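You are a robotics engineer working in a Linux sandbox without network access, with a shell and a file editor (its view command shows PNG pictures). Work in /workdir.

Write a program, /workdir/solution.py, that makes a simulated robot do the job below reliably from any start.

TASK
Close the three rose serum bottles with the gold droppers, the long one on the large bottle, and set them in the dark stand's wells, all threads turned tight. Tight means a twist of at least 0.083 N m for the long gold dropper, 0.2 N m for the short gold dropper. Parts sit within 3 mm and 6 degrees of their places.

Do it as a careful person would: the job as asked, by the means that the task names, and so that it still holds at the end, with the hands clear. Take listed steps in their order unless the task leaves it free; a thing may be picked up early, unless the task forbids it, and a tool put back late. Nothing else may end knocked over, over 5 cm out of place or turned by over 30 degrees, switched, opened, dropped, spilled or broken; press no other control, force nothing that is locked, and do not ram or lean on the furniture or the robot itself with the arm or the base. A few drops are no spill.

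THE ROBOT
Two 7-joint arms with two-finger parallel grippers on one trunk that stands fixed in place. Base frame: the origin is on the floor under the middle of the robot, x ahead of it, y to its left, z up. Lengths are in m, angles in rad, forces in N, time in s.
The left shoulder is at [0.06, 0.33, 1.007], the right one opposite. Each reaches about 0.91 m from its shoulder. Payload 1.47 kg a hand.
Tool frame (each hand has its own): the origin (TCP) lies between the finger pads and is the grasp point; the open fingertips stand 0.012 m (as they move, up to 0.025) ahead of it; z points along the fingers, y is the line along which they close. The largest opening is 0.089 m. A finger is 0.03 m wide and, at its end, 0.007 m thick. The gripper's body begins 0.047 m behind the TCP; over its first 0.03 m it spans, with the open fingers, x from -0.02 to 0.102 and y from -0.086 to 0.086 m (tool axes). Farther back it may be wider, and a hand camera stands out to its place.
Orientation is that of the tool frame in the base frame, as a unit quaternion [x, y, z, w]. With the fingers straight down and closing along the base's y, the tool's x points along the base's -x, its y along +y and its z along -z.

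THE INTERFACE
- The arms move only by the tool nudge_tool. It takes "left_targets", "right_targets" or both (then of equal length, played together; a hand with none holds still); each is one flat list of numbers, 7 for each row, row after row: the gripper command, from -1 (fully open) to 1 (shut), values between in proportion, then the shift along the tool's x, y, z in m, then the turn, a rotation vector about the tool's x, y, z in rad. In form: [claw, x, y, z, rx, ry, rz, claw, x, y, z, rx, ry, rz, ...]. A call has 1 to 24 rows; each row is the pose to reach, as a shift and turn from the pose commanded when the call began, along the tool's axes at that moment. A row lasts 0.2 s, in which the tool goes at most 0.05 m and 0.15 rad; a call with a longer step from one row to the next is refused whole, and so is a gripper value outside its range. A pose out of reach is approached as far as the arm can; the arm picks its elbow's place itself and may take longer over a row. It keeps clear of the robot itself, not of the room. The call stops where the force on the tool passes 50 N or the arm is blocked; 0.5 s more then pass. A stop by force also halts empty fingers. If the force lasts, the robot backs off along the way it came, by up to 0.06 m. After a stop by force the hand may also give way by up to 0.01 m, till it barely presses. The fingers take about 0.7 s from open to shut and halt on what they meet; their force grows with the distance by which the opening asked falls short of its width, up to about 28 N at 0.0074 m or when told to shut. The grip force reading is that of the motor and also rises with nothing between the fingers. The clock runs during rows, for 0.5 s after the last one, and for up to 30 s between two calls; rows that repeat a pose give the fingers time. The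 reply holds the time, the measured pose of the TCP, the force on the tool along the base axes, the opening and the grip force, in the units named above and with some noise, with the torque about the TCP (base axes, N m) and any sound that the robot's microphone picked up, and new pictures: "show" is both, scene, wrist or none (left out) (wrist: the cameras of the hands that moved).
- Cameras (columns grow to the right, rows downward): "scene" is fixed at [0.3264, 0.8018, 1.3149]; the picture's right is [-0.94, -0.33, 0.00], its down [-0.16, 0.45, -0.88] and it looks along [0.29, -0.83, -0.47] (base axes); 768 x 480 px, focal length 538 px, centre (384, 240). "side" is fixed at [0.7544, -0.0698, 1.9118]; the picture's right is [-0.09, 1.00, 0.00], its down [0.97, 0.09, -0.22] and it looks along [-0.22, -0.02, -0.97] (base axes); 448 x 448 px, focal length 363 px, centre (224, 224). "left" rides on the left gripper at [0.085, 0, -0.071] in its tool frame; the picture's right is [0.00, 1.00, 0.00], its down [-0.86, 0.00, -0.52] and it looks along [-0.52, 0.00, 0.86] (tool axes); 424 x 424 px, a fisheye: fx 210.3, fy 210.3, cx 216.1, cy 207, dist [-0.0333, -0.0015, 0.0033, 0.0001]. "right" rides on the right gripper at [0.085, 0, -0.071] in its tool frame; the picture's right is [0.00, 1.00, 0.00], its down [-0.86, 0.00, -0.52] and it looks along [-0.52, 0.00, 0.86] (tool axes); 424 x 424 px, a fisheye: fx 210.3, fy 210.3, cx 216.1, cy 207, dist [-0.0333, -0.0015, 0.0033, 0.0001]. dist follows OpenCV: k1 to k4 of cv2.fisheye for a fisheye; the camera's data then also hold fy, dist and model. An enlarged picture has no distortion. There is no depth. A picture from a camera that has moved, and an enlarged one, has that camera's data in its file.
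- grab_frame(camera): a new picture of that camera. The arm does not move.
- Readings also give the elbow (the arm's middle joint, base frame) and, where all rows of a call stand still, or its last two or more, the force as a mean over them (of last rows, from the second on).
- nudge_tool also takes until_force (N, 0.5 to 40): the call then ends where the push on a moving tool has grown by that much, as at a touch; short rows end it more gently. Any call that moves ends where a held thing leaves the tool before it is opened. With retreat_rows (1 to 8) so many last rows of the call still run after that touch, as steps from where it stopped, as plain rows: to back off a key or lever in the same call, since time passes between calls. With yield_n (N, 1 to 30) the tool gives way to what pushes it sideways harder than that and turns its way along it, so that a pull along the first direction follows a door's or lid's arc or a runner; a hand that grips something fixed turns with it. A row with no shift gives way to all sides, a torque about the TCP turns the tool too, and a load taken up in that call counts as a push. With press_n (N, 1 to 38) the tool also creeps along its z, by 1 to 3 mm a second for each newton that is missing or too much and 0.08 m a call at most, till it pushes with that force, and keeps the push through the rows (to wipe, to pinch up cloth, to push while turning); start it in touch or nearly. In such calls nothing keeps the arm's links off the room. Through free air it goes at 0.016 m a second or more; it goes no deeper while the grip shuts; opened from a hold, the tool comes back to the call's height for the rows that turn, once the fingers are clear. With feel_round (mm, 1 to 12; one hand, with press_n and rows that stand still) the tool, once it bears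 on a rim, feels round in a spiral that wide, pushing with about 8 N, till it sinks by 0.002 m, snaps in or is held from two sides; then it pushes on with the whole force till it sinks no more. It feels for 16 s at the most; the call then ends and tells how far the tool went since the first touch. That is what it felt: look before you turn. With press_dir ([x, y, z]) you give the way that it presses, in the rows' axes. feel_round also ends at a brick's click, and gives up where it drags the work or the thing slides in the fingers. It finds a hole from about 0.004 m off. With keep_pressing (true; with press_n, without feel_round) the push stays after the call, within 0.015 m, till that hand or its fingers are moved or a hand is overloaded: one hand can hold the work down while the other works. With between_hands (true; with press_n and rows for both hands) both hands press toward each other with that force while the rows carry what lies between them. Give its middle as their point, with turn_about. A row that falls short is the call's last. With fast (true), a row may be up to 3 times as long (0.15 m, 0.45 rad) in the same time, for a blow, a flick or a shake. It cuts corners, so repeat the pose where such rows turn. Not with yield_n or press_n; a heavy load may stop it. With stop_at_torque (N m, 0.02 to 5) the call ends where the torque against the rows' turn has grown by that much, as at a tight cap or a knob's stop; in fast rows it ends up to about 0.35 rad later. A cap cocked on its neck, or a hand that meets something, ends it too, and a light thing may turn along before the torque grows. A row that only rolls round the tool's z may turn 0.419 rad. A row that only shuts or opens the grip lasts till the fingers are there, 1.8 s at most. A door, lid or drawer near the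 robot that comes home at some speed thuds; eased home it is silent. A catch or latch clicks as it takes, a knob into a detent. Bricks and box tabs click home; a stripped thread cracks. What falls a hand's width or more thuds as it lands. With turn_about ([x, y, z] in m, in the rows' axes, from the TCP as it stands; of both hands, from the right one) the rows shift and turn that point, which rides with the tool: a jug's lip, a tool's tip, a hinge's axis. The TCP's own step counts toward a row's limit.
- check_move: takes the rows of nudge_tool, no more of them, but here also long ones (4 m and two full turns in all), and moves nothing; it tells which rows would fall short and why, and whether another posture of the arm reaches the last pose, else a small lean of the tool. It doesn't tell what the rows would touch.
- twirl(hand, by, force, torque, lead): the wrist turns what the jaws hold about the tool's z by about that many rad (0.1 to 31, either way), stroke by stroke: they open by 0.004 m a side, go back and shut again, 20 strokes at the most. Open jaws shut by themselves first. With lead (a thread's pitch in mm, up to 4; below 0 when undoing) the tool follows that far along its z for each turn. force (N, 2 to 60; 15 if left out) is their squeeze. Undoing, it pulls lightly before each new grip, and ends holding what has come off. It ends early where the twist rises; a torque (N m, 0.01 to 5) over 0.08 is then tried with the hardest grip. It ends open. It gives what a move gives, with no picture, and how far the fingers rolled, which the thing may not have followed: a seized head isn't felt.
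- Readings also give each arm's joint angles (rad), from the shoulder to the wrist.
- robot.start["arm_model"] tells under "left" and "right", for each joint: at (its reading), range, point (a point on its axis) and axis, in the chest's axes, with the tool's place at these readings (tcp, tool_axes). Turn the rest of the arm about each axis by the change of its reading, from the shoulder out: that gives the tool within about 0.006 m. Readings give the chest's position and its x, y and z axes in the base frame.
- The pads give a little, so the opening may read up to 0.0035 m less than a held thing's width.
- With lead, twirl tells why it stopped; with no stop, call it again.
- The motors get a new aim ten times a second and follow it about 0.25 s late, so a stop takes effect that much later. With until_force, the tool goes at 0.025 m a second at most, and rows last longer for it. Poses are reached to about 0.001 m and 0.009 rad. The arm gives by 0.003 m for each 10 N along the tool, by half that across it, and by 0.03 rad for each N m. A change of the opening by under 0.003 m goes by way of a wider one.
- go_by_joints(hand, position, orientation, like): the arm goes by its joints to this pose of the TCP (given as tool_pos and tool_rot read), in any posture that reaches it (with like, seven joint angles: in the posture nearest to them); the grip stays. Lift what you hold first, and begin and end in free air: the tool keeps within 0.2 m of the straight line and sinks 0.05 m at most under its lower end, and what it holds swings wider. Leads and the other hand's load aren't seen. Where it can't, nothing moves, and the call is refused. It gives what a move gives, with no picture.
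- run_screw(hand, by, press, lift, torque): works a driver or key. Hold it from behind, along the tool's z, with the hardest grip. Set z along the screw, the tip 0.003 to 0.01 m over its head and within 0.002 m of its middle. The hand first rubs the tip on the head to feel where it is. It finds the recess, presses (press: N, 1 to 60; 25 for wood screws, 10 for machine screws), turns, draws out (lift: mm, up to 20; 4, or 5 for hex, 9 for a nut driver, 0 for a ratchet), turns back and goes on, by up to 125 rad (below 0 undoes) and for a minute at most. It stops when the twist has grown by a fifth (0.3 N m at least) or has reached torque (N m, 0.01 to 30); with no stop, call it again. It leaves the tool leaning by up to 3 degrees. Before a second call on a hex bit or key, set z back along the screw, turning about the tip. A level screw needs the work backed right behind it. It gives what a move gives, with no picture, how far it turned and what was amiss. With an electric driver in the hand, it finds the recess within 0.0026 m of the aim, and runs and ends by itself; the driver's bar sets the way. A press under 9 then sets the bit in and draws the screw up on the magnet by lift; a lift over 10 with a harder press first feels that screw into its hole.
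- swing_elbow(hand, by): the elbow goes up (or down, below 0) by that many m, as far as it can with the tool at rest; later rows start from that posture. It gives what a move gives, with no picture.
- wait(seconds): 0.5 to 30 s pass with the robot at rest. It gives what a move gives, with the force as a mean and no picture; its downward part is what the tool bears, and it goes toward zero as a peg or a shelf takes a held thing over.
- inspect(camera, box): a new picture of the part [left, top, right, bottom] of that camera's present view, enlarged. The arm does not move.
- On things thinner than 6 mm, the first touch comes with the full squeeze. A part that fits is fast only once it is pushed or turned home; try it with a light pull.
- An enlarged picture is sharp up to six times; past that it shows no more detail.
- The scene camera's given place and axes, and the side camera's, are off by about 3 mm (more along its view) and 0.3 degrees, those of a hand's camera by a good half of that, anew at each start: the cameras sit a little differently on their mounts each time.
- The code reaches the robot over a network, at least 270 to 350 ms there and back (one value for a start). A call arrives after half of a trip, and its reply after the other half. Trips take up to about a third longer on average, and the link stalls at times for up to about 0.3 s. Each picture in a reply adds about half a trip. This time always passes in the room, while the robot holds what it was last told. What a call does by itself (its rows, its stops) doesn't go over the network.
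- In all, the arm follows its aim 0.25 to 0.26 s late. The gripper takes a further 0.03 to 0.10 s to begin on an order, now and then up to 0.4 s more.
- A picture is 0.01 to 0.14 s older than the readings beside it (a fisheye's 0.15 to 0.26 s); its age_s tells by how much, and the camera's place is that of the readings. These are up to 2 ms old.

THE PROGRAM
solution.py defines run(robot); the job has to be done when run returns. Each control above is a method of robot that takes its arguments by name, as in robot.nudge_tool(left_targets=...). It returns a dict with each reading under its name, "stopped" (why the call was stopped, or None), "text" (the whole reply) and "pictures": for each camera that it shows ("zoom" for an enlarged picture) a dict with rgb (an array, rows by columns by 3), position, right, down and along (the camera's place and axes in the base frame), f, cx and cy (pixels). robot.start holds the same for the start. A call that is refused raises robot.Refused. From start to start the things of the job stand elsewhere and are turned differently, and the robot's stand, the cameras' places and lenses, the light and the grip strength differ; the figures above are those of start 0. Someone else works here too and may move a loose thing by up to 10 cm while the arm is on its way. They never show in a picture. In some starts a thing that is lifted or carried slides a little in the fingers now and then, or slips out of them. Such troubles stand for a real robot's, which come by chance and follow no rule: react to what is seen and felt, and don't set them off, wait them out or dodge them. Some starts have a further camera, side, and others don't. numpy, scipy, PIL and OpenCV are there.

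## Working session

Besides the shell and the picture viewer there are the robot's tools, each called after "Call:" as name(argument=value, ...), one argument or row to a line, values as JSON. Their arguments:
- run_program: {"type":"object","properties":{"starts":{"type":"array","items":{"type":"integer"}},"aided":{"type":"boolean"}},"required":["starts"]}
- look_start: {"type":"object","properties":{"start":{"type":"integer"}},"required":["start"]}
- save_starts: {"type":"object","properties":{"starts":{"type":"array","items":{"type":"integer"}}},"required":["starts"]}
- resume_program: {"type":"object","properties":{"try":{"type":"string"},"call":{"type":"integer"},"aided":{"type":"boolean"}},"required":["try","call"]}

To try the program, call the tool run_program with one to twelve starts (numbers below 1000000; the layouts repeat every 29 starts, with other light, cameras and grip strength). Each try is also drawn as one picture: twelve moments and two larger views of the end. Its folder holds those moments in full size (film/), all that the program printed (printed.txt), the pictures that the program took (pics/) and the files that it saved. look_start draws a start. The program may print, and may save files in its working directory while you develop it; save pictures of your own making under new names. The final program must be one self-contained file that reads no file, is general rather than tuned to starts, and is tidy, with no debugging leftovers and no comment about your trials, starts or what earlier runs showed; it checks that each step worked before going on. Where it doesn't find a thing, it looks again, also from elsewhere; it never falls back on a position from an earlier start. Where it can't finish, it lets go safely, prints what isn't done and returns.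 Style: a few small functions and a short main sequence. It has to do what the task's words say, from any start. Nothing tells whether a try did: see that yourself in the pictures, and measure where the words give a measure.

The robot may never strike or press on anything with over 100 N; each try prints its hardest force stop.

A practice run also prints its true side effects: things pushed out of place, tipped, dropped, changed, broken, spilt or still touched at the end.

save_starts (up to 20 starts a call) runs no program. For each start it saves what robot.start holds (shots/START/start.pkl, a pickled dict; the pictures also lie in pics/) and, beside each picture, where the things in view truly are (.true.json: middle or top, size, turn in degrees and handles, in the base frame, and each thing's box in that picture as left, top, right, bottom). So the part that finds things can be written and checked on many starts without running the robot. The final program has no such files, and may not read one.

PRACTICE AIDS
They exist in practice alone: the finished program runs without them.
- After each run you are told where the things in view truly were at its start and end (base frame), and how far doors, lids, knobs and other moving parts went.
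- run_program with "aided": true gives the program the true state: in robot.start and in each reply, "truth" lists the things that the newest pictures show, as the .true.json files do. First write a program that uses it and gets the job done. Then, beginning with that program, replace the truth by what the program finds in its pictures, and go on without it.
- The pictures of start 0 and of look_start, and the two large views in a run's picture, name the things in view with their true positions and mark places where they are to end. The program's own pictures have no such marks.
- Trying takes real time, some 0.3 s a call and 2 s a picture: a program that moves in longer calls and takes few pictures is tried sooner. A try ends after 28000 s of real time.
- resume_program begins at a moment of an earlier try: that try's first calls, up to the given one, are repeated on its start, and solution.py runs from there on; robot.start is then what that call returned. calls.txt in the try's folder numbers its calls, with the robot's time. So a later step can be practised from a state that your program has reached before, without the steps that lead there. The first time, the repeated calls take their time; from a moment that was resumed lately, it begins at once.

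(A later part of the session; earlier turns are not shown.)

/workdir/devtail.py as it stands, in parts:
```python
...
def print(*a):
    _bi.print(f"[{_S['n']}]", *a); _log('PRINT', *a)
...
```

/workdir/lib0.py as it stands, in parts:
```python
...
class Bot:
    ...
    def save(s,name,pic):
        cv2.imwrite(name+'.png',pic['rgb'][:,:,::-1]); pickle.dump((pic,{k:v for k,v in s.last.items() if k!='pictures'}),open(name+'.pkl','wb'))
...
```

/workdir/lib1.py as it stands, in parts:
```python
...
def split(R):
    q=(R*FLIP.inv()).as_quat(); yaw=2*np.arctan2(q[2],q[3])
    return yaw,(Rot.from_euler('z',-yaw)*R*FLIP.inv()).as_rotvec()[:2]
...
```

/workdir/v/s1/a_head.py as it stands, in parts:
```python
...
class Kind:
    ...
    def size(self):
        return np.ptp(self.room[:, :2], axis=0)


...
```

Call:
run_program(
  starts=[93,94,96,97,98,100,109,111,114,115,116,121],
)

```text
start 93: the program ran to its end; ended at 1073 s after 463 calls; force stops 0; side effects: none; picture: runs/024_start93/film.png
truly, at the start (base frame, m): dark wooden stand middle [0.586, 0.179, 0.773], turned 117.0 degrees; large rose serum bottle middle [0.67, 0.315, 0.819], turned -101.0 degrees; small rose serum bottle middle [0.614, 0.395, 0.792], turned -37.0 degrees; small rose serum bottle middle [0.562, 0.05, 0.792], turned 173.0 degrees; long gold dropper middle [0.65, -0.07, 0.831], turned -88.0 degrees; short gold dropper middle [0.648, -0.022, 0.857], turned -88.0 degrees; short gold dropper middle [0.651, -0.118, 0.857], turned -88.0 degrees; dropper teat middle [0.649, -0.068, 0.898], slid to -0.0 (shut 0.0, open 0.002); dropper teat middle [0.648, -0.024, 0.896], slid to -0.0 (shut 0.0, open 0.002); dropper teat middle [0.648, -0.02, 0.896], slid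 to -0.0 (shut 0.0, open 0.002); dropper teat middle [0.651, -0.116, 0.896], slid to -0.0 (shut 0.0, open 0.002); pipette holder middle [0.65, -0.07, 0.815], turned -88.0 degrees; cream work board middle [0.607, 0.129, 0.759], turned -88.0 degrees; kitchen scale tare button middle [0.779, -0.105, 0.774], slid to -0.0 (shut 0.0, open 0.002); lab beaker middle [0.815, -0.215, 0.802], turned -90.0 degrees; small funnel middle [0.79, 0.105, 0.78], turned -90.0 degrees
truly, at the end (base frame, m): dark wooden stand middle [0.587, 0.178, 0.773], turned 117.0 degrees; large rose serum bottle middle [0.607, 0.138, 0.826], turned -117.0 degrees; small rose serum bottle middle [0.581, 0.189, 0.799], turned -59.0 degrees; small rose serum bottle middle [0.56, 0.229, 0.799], turned 153.0 degrees; long gold dropper middle [0.607, 0.138, 0.833], turned 126.0 degrees; short gold dropper middle [0.56, 0.229, 0.804], turned 67.0 degrees; short gold dropper middle [0.581, 0.189, 0.804], turned 87.0 degrees; dropper teat middle [0.561, 0.231, 0.843], slid to -0.0 (shut 0.0, open 0.002); dropper teat middle [0.559, 0.228, 0.843], slid to -0.0 (shut 0.0, open 0.002)
truly, parts that move: dropper teat slides from 0 (shut) to 2 (open) mm: -0 at the start, -0 to -0 on the way, -0 at the end; kitchen scale tare button slides from 0 (shut) to 2 (open) mm: -0 at the start, -0 to -0 on the way, -0 at the end

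start 94: the program ran to its end; ended at 1402 s after 580 calls; force stops 0; side effects: none; picture: runs/024_start94/film.png
truly, at the start (base frame, m): dark wooden stand middle [0.551, -0.076, 0.773], turned 90.0 degrees; large rose serum bottle middle [0.696, 0.322, 0.819], turned 125.0 degrees; small rose serum bottle middle [0.67, 0.105, 0.792], turned 161.0 degrees; small rose serum bottle middle [0.512, 0.347, 0.792], turned 166.0 degrees; long gold dropper middle [0.642, -0.063, 0.831], turned -89.0 degrees; short gold dropper middle [0.641, -0.015, 0.857], turned -89.0 degrees; short gold dropper middle [0.643, -0.111, 0.857], turned -89.0 degrees; dropper teat middle [0.641, -0.017, 0.896], slid to -0.0 (shut 0.0, open 0.002); dropper teat middle [0.642, -0.065, 0.898], slid to -0.0 (shut 0.0, open 0.002); dropper teat middle [0.643, -0.113, 0.896], slid to -0.0 (shut 0.0, open 0.002); cream work board middle [0.604, 0.137, 0.759], turned -89.0 degrees; pipette holder middle [0.642, -0.063, 0.815], turned -89.0 degrees
truly, at the end (base frame, m): dark wooden stand middle [0.552, -0.076, 0.773], turned 90.0 degrees; large rose serum bottle middle [0.553, -0.12, 0.826], turned 80.0 degrees; small rose serum bottle middle [0.553, -0.063, 0.799], turned 156.0 degrees; small rose serum bottle middle [0.553, -0.019, 0.799], turned 102.0 degrees; long gold dropper middle [0.553, -0.12, 0.833], turned 85.0 degrees; short gold dropper middle [0.553, -0.063, 0.804], turned 57.0 degrees; short gold dropper middle [0.553, -0.019, 0.804], turned 27.0 degrees
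truly, parts that move: dropper teat slides from 0 (shut) to 2 (open) mm: -0 at the start, -0 to -0 on the way, -0 at the end; kitchen scale tare button slides from 0 (shut) to 2 (open) mm: -0 at the start, -0 to -0 on the way, -0 at the end
Trouble: the right hand was stopped on its way (stopped in row 12 (right hand): the held thing left the tool; the commanded pose is now the measured one)

start 96: the program ran to its end; ended at 1023 s after 424 calls; force stops 0; side effects: none; picture: runs/024_start96/film.png
truly, at the start (base frame, m): dark wooden stand middle [0.695, 0.055, 0.773], turned -171.0 degrees; large rose serum bottle middle [0.754, 0.193, 0.819], turned 115.0 degrees; small rose serum bottle middle [0.587, -0.06, 0.792], turned 142.0 degrees; small rose serum bottle middle [0.772, 0.249, 0.792], turned -169.0 degrees; long gold dropper middle [0.691, -0.177, 0.831], turned -93.0 degrees; short gold dropper middle [0.693, -0.129, 0.857], turned -93.0 degrees; short gold dropper middle [0.688, -0.225, 0.857], turned -93.0 degrees; dropper teat middle [0.688, -0.223, 0.896], slid to -0.0 (shut 0.0, open 0.002); dropper teat middle [0.688, -0.227, 0.896], slid to -0.0 (shut 0.0, open 0.002); dropper teat middle [0.691, -0.179, 0.898], slid to -0.0 (shut 0.0, open 0.002); dropper teat middle [0.691, -0.175, 0.898], slid to -0.0 (shut 0.0, open 0.002); dropper teat middle [0.693, -0.131, 0.896], slid to -0.0 (shut 0.0, open 0.002); dropper teat middle [0.693, -0.127, 0.896], slid to -0.0 (shut 0.0, open 0.002); pipette holder middle [0.691, -0.177, 0.815], turned -93.0 degrees
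truly, at the end (base frame, m): dark wooden stand middle [0.695, 0.055, 0.773], turned -171.0 degrees; large rose serum bottle middle [0.74, 0.062, 0.826], turned 118.0 degrees; small rose serum bottle middle [0.639, 0.045, 0.799], turned -176.0 degrees; small rose serum bottle middle [0.683, 0.053, 0.799], turned -162.0 degrees; long gold dropper middle [0.74, 0.062, 0.833], turned 121.0 degrees; short gold dropper middle [0.639, 0.045, 0.804], turned 110.0 degrees; short gold dropper middle [0.683, 0.053, 0.804], turned 58.0 degrees
truly, parts that move: dropper teat slides from 0 (shut) to 2 (open) mm: -0 at the start, -0 to -0 on the way, -0 at the end; kitchen scale tare button slides from 0 (shut) to 2 (open) mm: -0 at the start, -0 to -0 on the way, -0 at the end

start 97: the program ran to its end; ended at 1207 s after 518 calls; force stops 0; side effects: none; picture: runs/024_start97/film.png
truly, at the start (base frame, m): dark wooden stand middle [0.728, 0.084, 0.773], turned -101.0 degrees; large rose serum bottle middle [0.581, 0.298, 0.819], turned 170.0 degrees; small rose serum bottle middle [0.637, 0.072, 0.792], turned -131.0 degrees; small rose serum bottle middle [0.643, 0.144, 0.792], turned -9.0 degrees; long gold dropper middle [0.7, -0.145, 0.831], turned -88.0 degrees; short gold dropper middle [0.698, -0.097, 0.857], turned -88.0 degrees; short gold dropper middle [0.702, -0.193, 0.857], turned -88.0 degrees; cream work board middle [0.657, 0.054, 0.759], turned -88.0 degrees; dropper teat middle [0.698, -0.095, 0.896], slid to -0.0 (shut 0.0, open 0.002); dropper teat middle [0.698, -0.099, 0.896], slid to -0.0 (shut 0.0, open 0.002); dropper teat middle [0.7, -0.143, 0.898], slid to -0.0 (shut 0.0, open 0.002); dropper teat middle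 [0.7, -0.147, 0.898], slid to -0.0 (shut 0.0, open 0.002)
truly, at the end (base frame, m): dark wooden stand middle [0.728, 0.084, 0.773], turned -101.0 degrees; large rose serum bottle middle [0.737, 0.128, 0.826], turned 151.0 degrees; small rose serum bottle middle [0.716, 0.029, 0.799], turned 158.0 degrees; small rose serum bottle middle [0.725, 0.073, 0.799], turned 2.0 degrees; long gold dropper middle [0.737, 0.128, 0.833], turned 127.0 degrees; short gold dropper middle [0.725, 0.073, 0.804], turned 86.0 degrees; short gold dropper middle [0.716, 0.029, 0.804], turned -22.0 degrees
truly, parts that move: dropper teat slides from 0 (shut) to 2 (open) mm: -0 at the start, -0 to -0 on the way, -0 at the end; kitchen scale tare button slides from 0 (shut) to 2 (open) mm: -0 at the start, -0 to -0 on the way, -0 at the end
Trouble: the left hand was stopped on its way (stopped in row 7 (left hand): the held thing left the tool; the commanded pose is now the measured one)

start 98: the program ran to its end; ended at 1354 s after 569 calls; force stops 0; side effects: none; picture: runs/024_start98/film.png
truly, at the start (base frame, m): dark wooden stand middle [0.471, -0.128, 0.773], turned 90.0 degrees; large rose serum bottle middle [0.476, 0.015, 0.819], turned 122.0 degrees; small rose serum bottle middle [0.546, 0.137, 0.792], turned -159.0 degrees; small rose serum bottle middle [0.488, 0.079, 0.792], turned 75.0 degrees; long gold dropper middle [0.56, -0.253, 0.831], turned -90.0 degrees; short gold dropper middle [0.56, -0.205, 0.857], turned -90.0 degrees; short gold dropper middle [0.56, -0.301, 0.857], turned -90.0 degrees; dropper teat middle [0.56, -0.255, 0.898], slid to -0.0 (shut 0.0, open 0.002); dropper teat middle [0.56, -0.251, 0.898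], slid to -0.0 (shut 0.0, open 0.002); dropper teat middle [0.56, -0.299, 0.896], slid to -0.0 (shut 0.0, open 0.002); dropper teat middle [0.56, -0.303, 0.896], slid to -0.0 (shut 0.0, open 0.002); dropper teat middle [0.56, -0.207, 0.896], slid to -0.0 (shut 0.0, open 0.002); dropper teat middle [0.56, -0.203, 0.896], slid to -0.0 (shut 0.0, open 0.002); pipette holder middle [0.56, -0.253, 0.815], turned -90.0 degrees; cream work board middle [0.525, -0.053, 0.759], turned -90.0 degrees; kitchen scale tare button middle [0.679, -0.205, 0.774], slid to -0.0 (shut 0.0, open 0.002)
truly, at the end (base frame, m): dark wooden stand middle [0.471, -0.129, 0.773], turned 90.0 degrees; large rose serum bottle middle [0.472, -0.173, 0.826], turned 92.0 degrees; small rose serum bottle middle [0.471, -0.117, 0.799], turned -177.0 degrees; small rose serum bottle middle [0.472, -0.071, 0.799], turned 45.0 degrees; long gold dropper middle [0.472, -0.173, 0.833], turned 50.0 degrees; short gold dropper middle [0.472, -0.071, 0.804], turned 100.0 degrees; short gold dropper middle [0.471, -0.117, 0.804], turned 57.0 degrees; dropper teat middle [0.47, -0.175, 0.9], slid to -0.0 (shut 0.0, open 0.002); dropper teat middle [0.473, -0.172, 0.9], slid to -0.0 (shut 0.0, open 0.002); dropper teat middle [0.715, 0.386, 0.885], slid to -0.0 (shut 0.0, open 0.002); pipette holder middle [0.56, -0.253, 0.815], turned -90.0 degrees; labelled stock bottle's dropper middle [0.715, 0.388, 0.818], turned -95.0 degrees
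truly, parts that move: dropper teat slides from 0 (shut) to 2 (open) mm: -0 at the start, -0 to -0 on the way, -0 at the end; kitchen scale tare button slides from 0 (shut) to 2 (open) mm: -0 at the start, -0 to -0 on the way, -0 at the end

start 100: the program ran to its end; ended at 1288 s after 531 calls; force stops 0; side effects: none; picture: runs/024_start100/film.png
truly, at the start (base frame, m): dark wooden stand middle [0.542, 0.097, 0.773], turned 94.0 degrees; large rose serum bottle middle [0.487, 0.359, 0.819], turned 168.0 degrees; small rose serum bottle middle [0.668, 0.252, 0.792], turned -79.0 degrees; small rose serum bottle middle [0.576, 0.283, 0.792], turned -96.0 degrees; long gold dropper middle [0.592, -0.096, 0.831], turned -93.0 degrees; short gold dropper middle [0.594, -0.048, 0.857], turned -93.0 degrees; short gold dropper middle [0.589, -0.144, 0.857], turned -93.0 degrees; dropper teat middle [0.589, -0.142, 0.896], slid to -0.0 (shut 0.0, open 0.002); dropper teat middle [0.592, -0.094, 0.898], slid to -0.0 (shut 0.0, open 0.002); dropper teat middle [0.594, -0.05, 0.896], slid to -0.0 (shut 0.0, open 0.002); dropper teat middle [0.595, -0.046, 0.896], slid to -0.0 (shut 0.0, open 0.002); pipette holder middle [0.592, -0.096, 0.815], turned -93.0 degrees; lab beaker middle [0.765, -0.165, 0.802], turned -90.0 degrees; kitchen scale tare button middle [0.729, -0.055, 0.774], slid to -0.0 (shut 0.0, open 0.002); cream work board middle [0.568, 0.106, 0.759], turned -93.0 degrees
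truly, at the end (base frame, m): dark wooden stand middle [0.542, 0.097, 0.773], turned 94.0 degrees; large rose serum bottle middle [0.545, 0.053, 0.826], turned 137.0 degrees; small rose serum bottle middle [0.54, 0.154, 0.799], turned -113.0 degrees; small rose serum bottle middle [0.542, 0.11, 0.799], turned -111.0 degrees; long gold dropper middle [0.545, 0.053, 0.833], turned 104.0 degrees; short gold dropper middle [0.54, 0.154, 0.804], turned 40.0 degrees; short gold dropper middle [0.542, 0.11, 0.804], turned 88.0 degrees; dropper teat middle [0.765, 0.54, 0.885], slid to -0.0 (shut 0.0, open 0.002)
truly, parts that move: dropper teat slides from 0 (shut) to 2 (open) mm: -0 at the start, -0 to -0 on the way, -0 at the end; kitchen scale tare button slides from 0 (shut) to 2 (open) mm: -0 at the start, -0 to -0 on the way, -0 at the end
Trouble: row 1 steps farther than a row can; nothing moved

start 109: the program ran to its end; ended at 1617 s after 695 calls; force stops 0; side effects: none; picture: runs/024_start109/film.png
truly, at the start (base frame, m): dark wooden stand middle [0.679, 0.035, 0.773], turned -89.0 degrees; large rose serum bottle middle [0.71, 0.206, 0.819], turned -47.0 degrees; small rose serum bottle middle [0.563, -0.153, 0.792], turned -32.0 degrees; small rose serum bottle middle [0.613, 0.058, 0.792], turned 16.0 degrees; long gold dropper middle [0.668, -0.16, 0.831], turned -89.0 degrees; short gold dropper middle [0.667, -0.112, 0.857], turned -89.0 degrees; short gold dropper middle [0.669, -0.208, 0.857], turned -89.0 degrees; dropper teat middle [0.669, -0.21, 0.896], slid to -0.0 (shut 0.0, open 0.002); dropper teat middle [0.669, -0.206, 0.896], slid to -0.0 (shut 0.0, open 0.002); dropper teat middle [0.668, -0.162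, 0.898], slid to -0.0 (shut 0.0, open 0.002); dropper teat middle [0.668, -0.158, 0.898], slid to -0.0 (shut 0.0, open 0.002); dropper teat middle [0.667, -0.114, 0.896], slid to -0.0 (shut 0.0, open 0.002); dropper teat middle [0.667, -0.11, 0.896], slid to -0.0 (shut 0.0, open 0.002); cream work board middle [0.629, 0.039, 0.759], turned -89.0 degrees; pipette holder middle [0.668, -0.16, 0.815], turned -89.0 degrees
truly, at the end (base frame, m): dark wooden stand middle [0.68, 0.035, 0.773], turned -89.0 degrees; large rose serum bottle middle [0.679, 0.079, 0.826], turned -47.0 degrees; small rose serum bottle middle [0.679, 0.022, 0.799], turned -39.0 degrees; small rose serum bottle middle [0.682, -0.023, 0.799], turned 46.0 degrees; long gold dropper middle [0.679, 0.079, 0.833], turned 138.0 degrees; short gold dropper middle [0.682, -0.023, 0.804], turned 98.0 degrees; short gold dropper middle [0.679, 0.022, 0.804], turned 55.0 degrees
truly, parts that move: dropper teat slides from 0 (shut) to 2 (open) mm: -0 at the start, -0 to -0 on the way, -0 at the end; kitchen scale tare button slides from 0 (shut) to 2 (open) mm: -0 at the start, -0 to -0 on the way, -0 at the end
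Trouble: there is no room to hold the large bottle
Trouble: there is no room to hold the large bottle
Trouble: there is no room to hold the large bottle

start 111: the program ran to its end; ended at 1128 s after 475 calls; force stops 0; side effects: none; picture: runs/024_start111/film.png
truly, at the start (base frame, m): dark wooden stand middle [0.705, 0.042, 0.773], turned 48.0 degrees; large rose serum bottle middle [0.634, 0.214, 0.819], turned 57.0 degrees; small rose serum bottle middle [0.627, -0.147, 0.792], turned -11.0 degrees; small rose serum bottle middle [0.556, 0.229, 0.792], turned -23.0 degrees; long gold dropper middle [0.706, -0.219, 0.831], turned -88.0 degrees; short gold dropper middle [0.704, -0.171, 0.857], turned -88.0 degrees; short gold dropper middle [0.708, -0.267, 0.857], turned -88.0 degrees; dropper teat middle [0.706, -0.221, 0.898], slid to -0.0 (shut 0.0, open 0.002); dropper teat middle [0.706, -0.217, 0.898], slid to -0.0 (shut 0.0, open 0.002); dropper teat middle [0.708, -0.265, 0.896], slid to -0.0 (shut 0.0, open 0.002); dropper teat middle [0.708, -0.269, 0.896], slid to -0.0 (shut 0.0, open 0.002); dropper teat middle [0.704, -0.173, 0.896], slid to -0.0 (shut 0.0, open 0.002); dropper teat middle [0.704, -0.169, 0.896], slid to -0.0 (shut 0.0, open 0.002); cream work board middle [0.663, -0.021, 0.759], turned -88.0 degrees; pipette holder middle [0.706, -0.219, 0.815], turned -88.0 degrees
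truly, at the end (base frame, m): dark wooden stand middle [0.705, 0.041, 0.773], turned 48.0 degrees; large rose serum bottle middle [0.676, 0.007, 0.826], turned 43.0 degrees; small rose serum bottle middle [0.744, 0.083, 0.799], turned 67.0 degrees; small rose serum bottle middle [0.714, 0.05, 0.799], turned -30.0 degrees; long gold dropper middle [0.676, 0.007, 0.833], turned 111.0 degrees; short gold dropper middle [0.744, 0.083, 0.804], turned 133.0 degrees; short gold dropper middle [0.714, 0.05, 0.804], turned -167.0 degrees
truly, parts that move: dropper teat slides from 0 (shut) to 2 (open) mm: -0 at the start, -0 to -0 on the way, -0 at the end; kitchen scale tare button slides from 0 (shut) to 2 (open) mm: -0 at the start, -0 to -0 on the way, -0 at the end

start 114: the program ran to its end; ended at 1139 s after 484 calls; force stops 0; side effects: none; picture: runs/024_start114/film.png
truly, at the start (base frame, m): dark wooden stand middle [0.657, 0.263, 0.773], turned 105.0 degrees; large rose serum bottle middle [0.59, 0.406, 0.819], turned 0.0 degrees; small rose serum bottle middle [0.517, 0.194, 0.792], turned 90.0 degrees; small rose serum bottle middle [0.575, 0.157, 0.792], turned -107.0 degrees; long gold dropper middle [0.649, 0.006, 0.831], turned -89.0 degrees; short gold dropper middle [0.649, 0.054, 0.857], turned -89.0 degrees; short gold dropper middle [0.65, -0.042, 0.857], turned -89.0 degrees; dropper teat middle [0.65, -0.04, 0.896], slid to -0.0 (shut 0.0, open 0.002); dropper teat middle [0.649, 0.008, 0.898], slid to -0.0 (shut 0.0, open 0.002); dropper teat middle [0.649, 0.056, 0.896], slid to -0.0 (shut 0.0, open 0.002); pipette holder middle [0.649, 0.006, 0.815], turned -89.0 degrees; cream work board middle [0.612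, 0.205, 0.759], turned -89.0 degrees
truly, at the end (base frame, m): dark wooden stand middle [0.659, 0.262, 0.773], turned 105.0 degrees; large rose serum bottle middle [0.67, 0.217, 0.826], turned -29.0 degrees; small rose serum bottle middle [0.657, 0.274, 0.799], turned 120.0 degrees; small rose serum bottle middle [0.645, 0.317, 0.799], turned -130.0 degrees; long gold dropper middle [0.67, 0.217, 0.833], turned 109.0 degrees; short gold dropper middle [0.645, 0.317, 0.804], turned 48.0 degrees; short gold dropper middle [0.657, 0.274, 0.804], turned 121.0 degrees; dropper teat middle [0.644, 0.316, 0.843], slid to -0.0 (shut 0.0, open 0.002); dropper teat middle [0.647, 0.319, 0.843], slid to -0.0 (shut 0.0, open 0.002); dropper teat middle [0.656, 0.276, 0.843], slid to -0.0 (shut 0.0, open 0.002)
truly, parts that move: dropper teat slides from 0 (shut) to 2 (open) mm: -0 at the start, -0 to -0 on the way, -0 at the end; kitchen scale tare button slides from 0 (shut) to 2 (open) mm: -0 at the start, -0 to -0 on the way, -0 at the end

start 115: the program ran to its end; ended at 1080 s after 449 calls; force stops 0; side effects: none; picture: runs/024_start115/film.png
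truly, at the start (base frame, m): dark wooden stand middle [0.585, 0.185, 0.773], turned -90.0 degrees; large rose serum bottle middle [0.511, 0.24, 0.819], turned -179.0 degrees; small rose serum bottle middle [0.567, 0.355, 0.792], turned -21.0 degrees; small rose serum bottle middle [0.45, 0.285, 0.792], turned -35.0 degrees; long gold dropper middle [0.571, -0.01, 0.831], turned -90.0 degrees; short gold dropper middle [0.571, 0.038, 0.857], turned -90.0 degrees; short gold dropper middle [0.572, -0.058, 0.857], turned -90.0 degrees; dropper teat middle [0.572, -0.06, 0.896], slid to -0.0 (shut 0.0, open 0.002); dropper teat middle [0.572, -0.056, 0.896], slid to -0.0 (shut 0.0, open 0.002); dropper teat middle [0.571, -0.012, 0.898], slid to -0.0 (shut 0.0, open 0.002); dropper teat middle [0.571, -0.008, 0.898], slid to -0.0 (shut 0.0, open 0.002); dropper teat middle [0.571, 0.036, 0.896], slid to -0.0 (shut 0.0, open 0.002); dropper teat middle [0.571, 0.04, 0.896], slid to -0.0 (shut 0.0, open 0.002); pipette holder middle [0.571, -0.01, 0.815], turned -90.0 degrees; cream work board middle [0.535, 0.19, 0.759], turned -90.0 degrees
truly, at the end (base frame, m): dark wooden stand middle [0.585, 0.185, 0.773], turned -90.0 degrees; large rose serum bottle middle [0.586, 0.23, 0.826], turned 180.0 degrees; small rose serum bottle middle [0.586, 0.128, 0.799], turned -89.0 degrees; small rose serum bottle middle [0.585, 0.173, 0.799], turned -43.0 degrees; long gold dropper middle [0.586, 0.23, 0.833], turned 123.0 degrees; short gold dropper middle [0.586, 0.128, 0.804], turned 61.0 degrees; short gold dropper middle [0.585, 0.173, 0.804], turned 98.0 degrees; dropper teat middle [0.715, 0.536, 0.885], slid to -0.0 (shut 0.0, open 0.002); dropper teat middle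 [0.585, 0.232, 0.9], slid to -0.0 (shut 0.0, open 0.002); dropper teat middle [0.587, 0.228, 0.9], slid to -0.0 (shut 0.0, open 0.002); labelled stock bottle's dropper middle [0.715, 0.538, 0.818], turned -95.0 degrees; dropper teat middle [0.65, 0.464, 0.766], slid to -0.0 (shut 0.0, open 0.002); dropper teat middle [0.65, 0.426, 0.766], slid to -0.0 (shut 0.0, open 0.002); spare dropper middle [0.688, 0.468, 0.765], turned -87.0 degrees
truly, parts that move: dropper teat slides from 0 (shut) to 2 (open) mm: -0 at the start, -0 to -0 on the way, -0 at the end; kitchen scale tare button slides from 0 (shut) to 2 (open) mm: -0 at the start, -0 to -0 on the way, -0 at the end; UV box lid turns from 0 (shut) to 100 (open) degrees: -0 at the start, -0 to -0 on the way, -0 at the end; stir knob turns from 0 (shut) to 180 (open) degrees: 0 at the start, 0 to 0 on the way, 0 at the end; UV box start button slides from 0 (shut) to 3 (open) mm: -0 at the start, -0 to -0 on the way, -0 at the end

start 116: the program ran to its end; ended at 1120 s after 468 calls; force stops 0; side effects: none; picture: runs/024_start116/film.png
truly, at the start (base frame, m): dark wooden stand middle [0.682, 0.311, 0.773], turned -95.0 degrees; large rose serum bottle middle [0.581, 0.007, 0.819], turned -16.0 degrees; small rose serum bottle middle [0.594, 0.198, 0.792], turned 134.0 degrees; small rose serum bottle middle [0.546, 0.225, 0.784], turned 81.0 degrees; long gold dropper middle [0.71, -0.168, 0.831], turned -91.0 degrees; short gold dropper middle [0.711, -0.12, 0.857], turned -91.0 degrees; short gold dropper middle [0.709, -0.216, 0.857], turned -91.0 degrees
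truly, at the end (base frame, m): dark wooden stand middle [0.682, 0.276, 0.773], turned -95.0 degrees; large rose serum bottle middle [0.686, 0.321, 0.826], turned 14.0 degrees; small rose serum bottle middle [0.676, 0.219, 0.799], turned 74.0 degrees; small rose serum bottle middle [0.68, 0.264, 0.799], turned 91.0 degrees; long gold dropper middle [0.686, 0.321, 0.833], turned 138.0 degrees; short gold dropper middle [0.68, 0.264, 0.804], turned 105.0 degrees; short gold dropper middle [0.676, 0.219, 0.804], turned 30.0 degrees; dropper teat middle [0.687, 0.32, 0.9], slid to -0.0 (shut 0.0, open 0.002)
truly, parts that move: dropper teat slides from 0 (shut) to 2 (open) mm: -0 at the start, -0 to -0 on the way, -0 at the end; kitchen scale tare button slides from 0 (shut) to 2 (open) mm: -0 at the start, -0 to -0 on the way, -0 at the end

start 121: the program ran to its end; ended at 1137 s after 455 calls; force stops 0; side effects: none; picture: runs/024_start121/film.png
truly, at the start (base frame, m): dark wooden stand middle [0.628, -0.079, 0.773], turned 99.0 degrees; large rose serum bottle middle [0.593, 0.143, 0.819], turned -56.0 degrees; small rose serum bottle middle [0.54, -0.096, 0.792], turned -68.0 degrees; small rose serum bottle middle [0.675, 0.235, 0.784], turned -17.0 degrees; long gold dropper middle [0.634, -0.285, 0.831], turned -91.0 degrees; short gold dropper middle [0.635, -0.237, 0.857], turned -91.0 degrees; short gold dropper middle [0.634, -0.333, 0.857], turned -91.0 degrees; dropper teat middle [0.634, -0.331, 0.896], slid to -0.0 (shut 0.0, open 0.002); dropper teat middle [0.634, -0.283, 0.898], slid to -0.0 (shut 0.0, open 0.002); dropper teat middle [0.635, -0.235, 0.896], slid to -0.0 (shut 0.0, open 0.002); pipette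 holder middle [0.634, -0.285, 0.815], turned -91.0 degrees; cream work board middle [0.602, -0.085, 0.759], turned -91.0 degrees; kitchen scale tare button middle [0.779, -0.255, 0.774], slid to -0.0 (shut 0.0, open 0.002); lab beaker middle [0.815, -0.365, 0.802], turned -90.0 degrees
truly, at the end (base frame, m): dark wooden stand middle [0.627, -0.078, 0.773], turned 98.0 degrees; large rose serum bottle middle [0.633, -0.123, 0.826], turned -88.0 degrees; small rose serum bottle middle [0.62, -0.021, 0.799], turned -89.0 degrees; small rose serum bottle middle [0.625, -0.067, 0.799], turned -49.0 degrees; long gold dropper middle [0.633, -0.123, 0.833], turned 105.0 degrees; short gold dropper middle [0.625, -0.067, 0.804], turned 60.0 degrees; short gold dropper middle [0.62, -0.021, 0.804], turned 160.0 degrees
truly, parts that move: dropper teat slides from 0 (shut) to 2 (open) mm: -0 at the start, -0 to -0 on the way, -0 at the end; kitchen scale tare button slides from 0 (shut) to 2 (open) mm: -0 at the start, -0 to -0 on the way, -0 at the end
```

```bash
cd /workdir && cmp solution.py old/final_024.py && echo same && wc -l solution.py && ls runs | tail -30 && cat offs.py
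```

```text
same
1393 solution.py
022_start76
022_start77
022_start78
022_start79
022_start80
022_start81
023_start82
023_start83
023_start84
023_start85
023_start86
023_start87
023_start88
023_start89
023_start90
023_start91
023_start92
023_start95
024_start100
024_start109
024_start111
024_start114
024_start115
024_start116
024_start121
024_start93
024_start94
024_start96
024_start97
024_start98
import numpy as np
def report(D):
    for s,(x,y,yaw,L,a,b) in D.items():
        u=np.array([np.cos(np.radians(yaw)),np.sin(np.radians(yaw))]); c=np.array([x,y])
        sm=sorted((a,b),key=lambda p:(np.array(p)-c)@u)
        print(s,[round(1000*np.linalg.norm(np.array(p)-c-w*u),1) for p,w in zip((L,*sm),(-.045,.012,.057))])
```

```bash
cd /workdir && ls runs/024_start100 runs/024_start100/film && ls runs/024_start100/pics | wc -l && cat runs/024_start100/printed.txt | head -50; echo ------; cat runs/024_start109/printed.txt | head -50
```

```text
runs/024_start100:
calls.txt
film
film.png
pics
printed.txt
solution.py

runs/024_start100/film:
00_0s.png
01_41s.png
02_87s.png
03_134s.png
04_192s.png
05_274s.png
06_451s.png
07_622s.png
08_825s.png
09_972s.png
10_1150s.png
11_1288s.png
304
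Trouble: row 1 steps farther than a row can; nothing moved
------
Trouble: there is no room to hold the large bottle
Trouble: there is no room to hold the large bottle
Trouble: there is no room to hold the large bottle
```

```bash
cd /workdir && for d in runs/024_*; do echo "== $d"; cat $d/printed.txt; tail -1 $d/calls.txt | cut -c1-200; done
```

```text
== runs/024_start100
Trouble: row 1 steps farther than a row can; nothing moved
530 1287.7 s nudge_tool
== runs/024_start109
Trouble: there is no room to hold the large bottle
Trouble: there is no room to hold the large bottle
Trouble: there is no room to hold the large bottle
695 1617.0 s go_by_joints
== runs/024_start111
475 1128.2 s nudge_tool
== runs/024_start114
484 1138.5 s nudge_tool
== runs/024_start115
449 1080.0 s nudge_tool
== runs/024_start116
468 1119.3 s nudge_tool
== runs/024_start121
455 1137.2 s nudge_tool
== runs/024_start93
463 1073.1 s nudge_tool
== runs/024_start94
Trouble: the right hand was stopped on its way (stopped in row 12 (right hand): the held thing left the tool; the commanded pose is now the measured one)
580 1402.2 s go_by_joints
== runs/024_start96
424 1022.9 s nudge_tool
== runs/024_start97
Trouble: the left hand was stopped on its way (stopped in row 7 (left hand): the held thing left the tool; the commanded pose is now the measured one)
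518 1207.2 s nudge_tool
== runs/024_start98
569 1353.4 s go_by_joints
```

```bash
cd /workdir && python3 -c "
from PIL import Image, ImageDraw
import glob
ds=sorted(glob.glob('runs/024_*'),key=lambda d:int(d.split('start')[1]))
ims=[]
for d in ds:
    f=sorted(glob.glob(d+'/film/11_*'))[0]
    im=Image.open(f).convert('RGB'); print(d,f,im.size)
    im=im.resize((640,int(640*im.size[1]/im.size[0])))
    ImageDraw.Draw(im).text((5,5),d,fill=(255,255,0))
    ims.append(im)
w,h=ims[0].size
M=Image.new('RGB',(w*3,h*4))
for i,im in enumerate(ims): M.paste(im,((i%3)*w,(i//3)*h))
M.save('/tmp/end024.png'); print(M.size)
"
```

```text
runs/024_start93 runs/024_start93/film/11_1073s.png (640, 400)
runs/024_start94 runs/024_start94/film/11_1402s.png (640, 400)
runs/024_start96 runs/024_start96/film/11_1023s.png (640, 400)
runs/024_start97 runs/024_start97/film/11_1207s.png (640, 400)
runs/024_start98 runs/024_start98/film/11_1354s.png (640, 400)
runs/024_start100 runs/024_start100/film/11_1288s.png (640, 400)
runs/024_start109 runs/024_start109/film/11_1617s.png (640, 400)
runs/024_start111 runs/024_start111/film/11_1128s.png (640, 400)
runs/024_start114 runs/024_start114/film/11_1139s.png (640, 400)
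runs/024_start115 runs/024_start115/film/11_1080s.png (640, 400)
runs/024_start116 runs/024_start116/film/11_1120s.png (640, 400)
runs/024_start121 runs/024_start121/film/11_1137s.png (640, 400)
(1920, 1600)
```

View /tmp/end024.png

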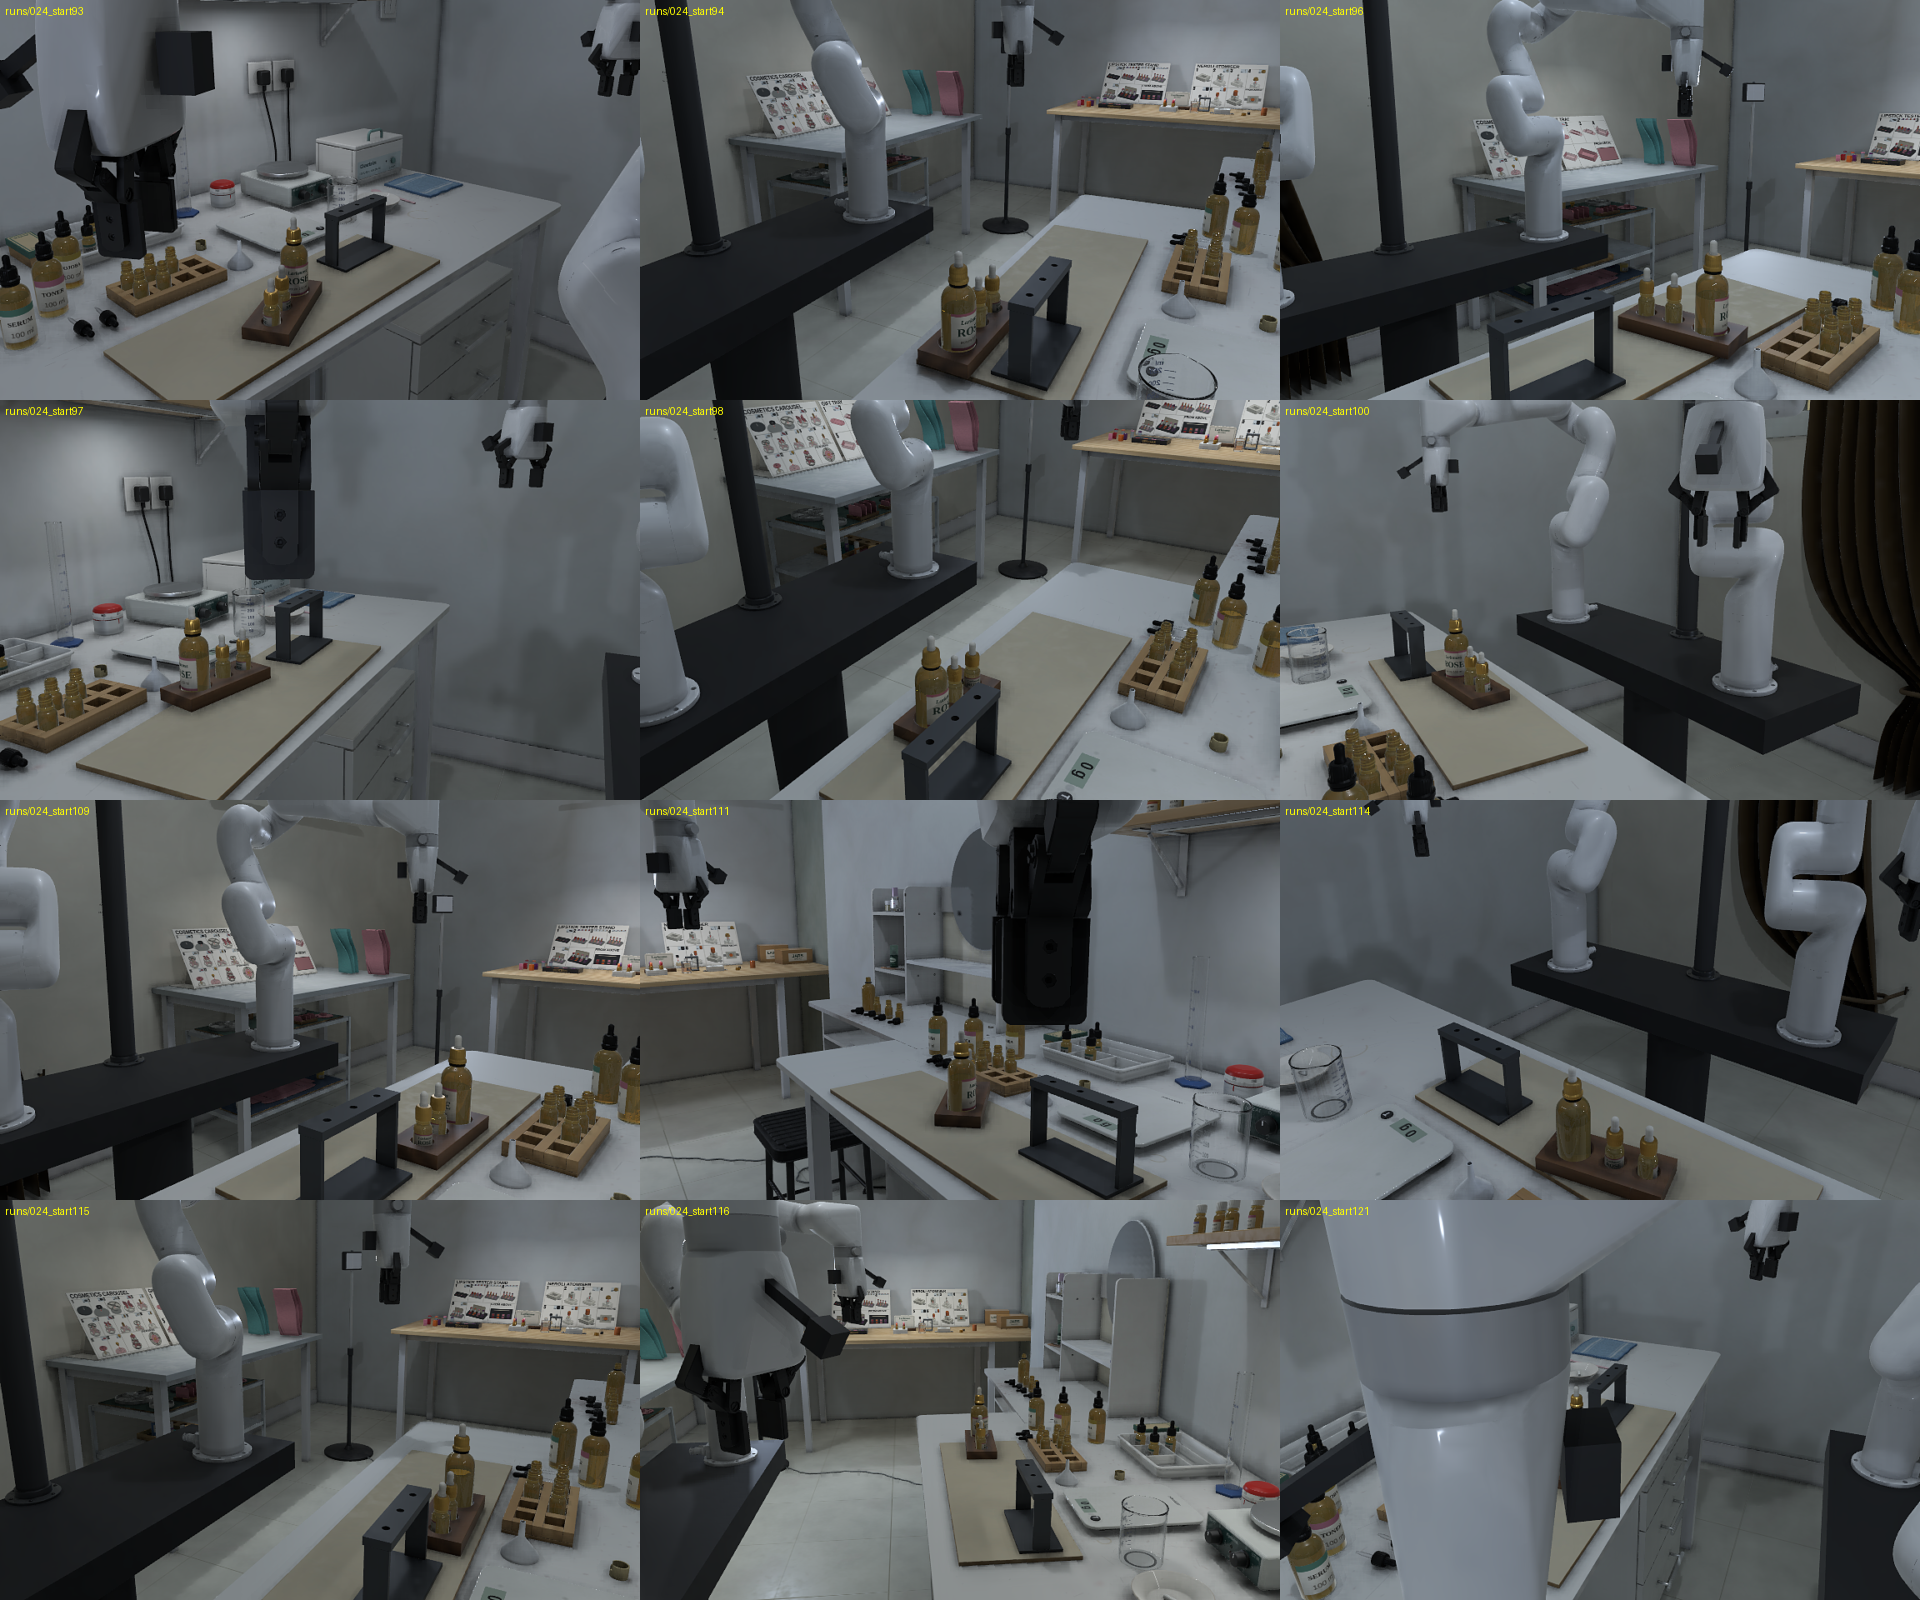

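View /workdir/runs/024_start109/film.png

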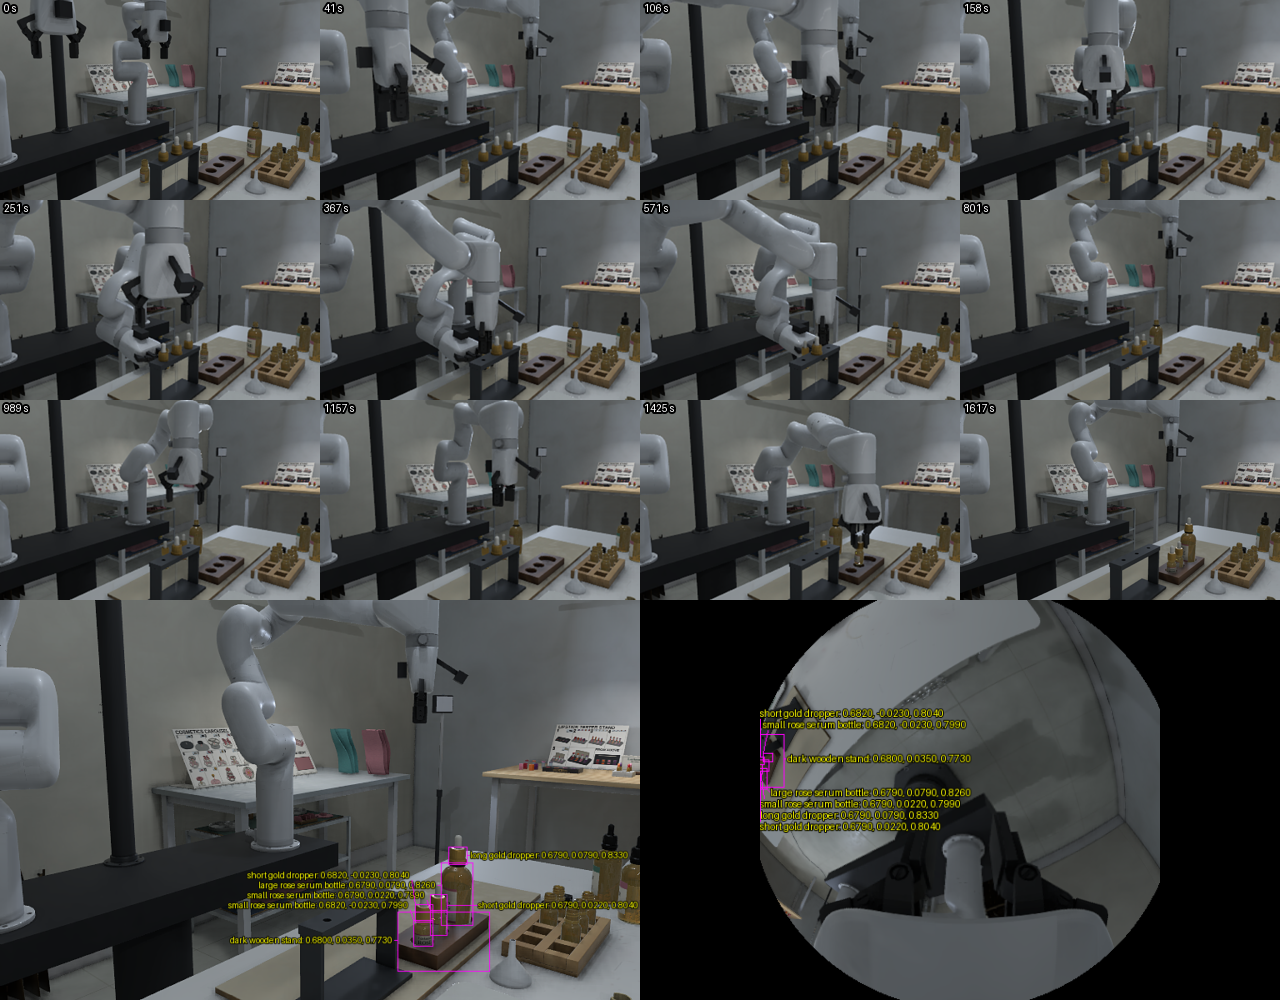

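```bash
cd /workdir && find runs/024_start100 -name '*.json' | head -3; find runs/024_* -name '*true*' | head -3; python3 -c "
from PIL import Image, ImageDraw
import glob
ds=sorted(glob.glob('runs/024_*'),key=lambda d:int(d.split('start')[1]))
for k in range(4):
    M=Image.new('RGB',(1920,1800))
    for i,d in enumerate(ds[3*k:3*k+3]):
        im=Image.open(d+'/film.png').convert('RGB').crop((0,600,1280,1000)).resize((1920,600),Image.LANCZOS)
        ImageDraw.Draw(im).text((5,5),d,fill=(0,255,0))
        M.paste(im,(0,600*i))
    M.save(f'/tmp/lab{k}.png')
"
```

```text
runs/024_start100/pics/222_right.json
runs/024_start100/pics/316_zoom.json
runs/024_start100/pics/411_zoom.json
```

Call:
save_starts(
  starts=[93,94,96,97,98,100,109,111,114,115,116,121],
)

```text
shots/93: start.pkl, pics/000_scene.true.json, pics/000_right.true.json, pics/000_left.true.json, pics/000_side.true.json
shots/94: start.pkl, pics/000_scene.true.json, pics/000_right.true.json, pics/000_left.true.json, pics/000_side.true.json
shots/96: start.pkl, pics/000_scene.true.json, pics/000_right.true.json, pics/000_left.true.json, pics/000_side.true.json
shots/97: start.pkl, pics/000_scene.true.json, pics/000_right.true.json, pics/000_left.true.json, pics/000_side.true.json
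shots/98: start.pkl, pics/000_scene.true.json, pics/000_right.true.json, pics/000_left.true.json, pics/000_side.true.json
shots/100: start.pkl, pics/000_scene.true.json, pics/000_right.true.json, pics/000_left.true.json, pics/000_side.true.json
shots/109: start.pkl, pics/000_scene.true.json, pics/000_right.true.json, pics/000_left.true.json, pics/000_side.true.json
shots/111: start.pkl, pics/000_scene.true.json, pics/000_right.true.json, pics/000_left.true.json, pics/000_side.true.json
shots/114: start.pkl, pics/000_scene.true.json, pics/000_right.true.json, pics/000_left.true.json, pics/000_side.true.json
shots/115: start.pkl, pics/000_scene.true.json, pics/000_right.true.json, pics/000_left.true.json, pics/000_side.true.json
shots/116: start.pkl, pics/000_scene.true.json, pics/000_right.true.json, pics/000_left.true.json, pics/000_side.true.json
shots/121: start.pkl, pics/000_scene.true.json, pics/000_right.true.json, pics/000_left.true.json, pics/000_side.true.json
```

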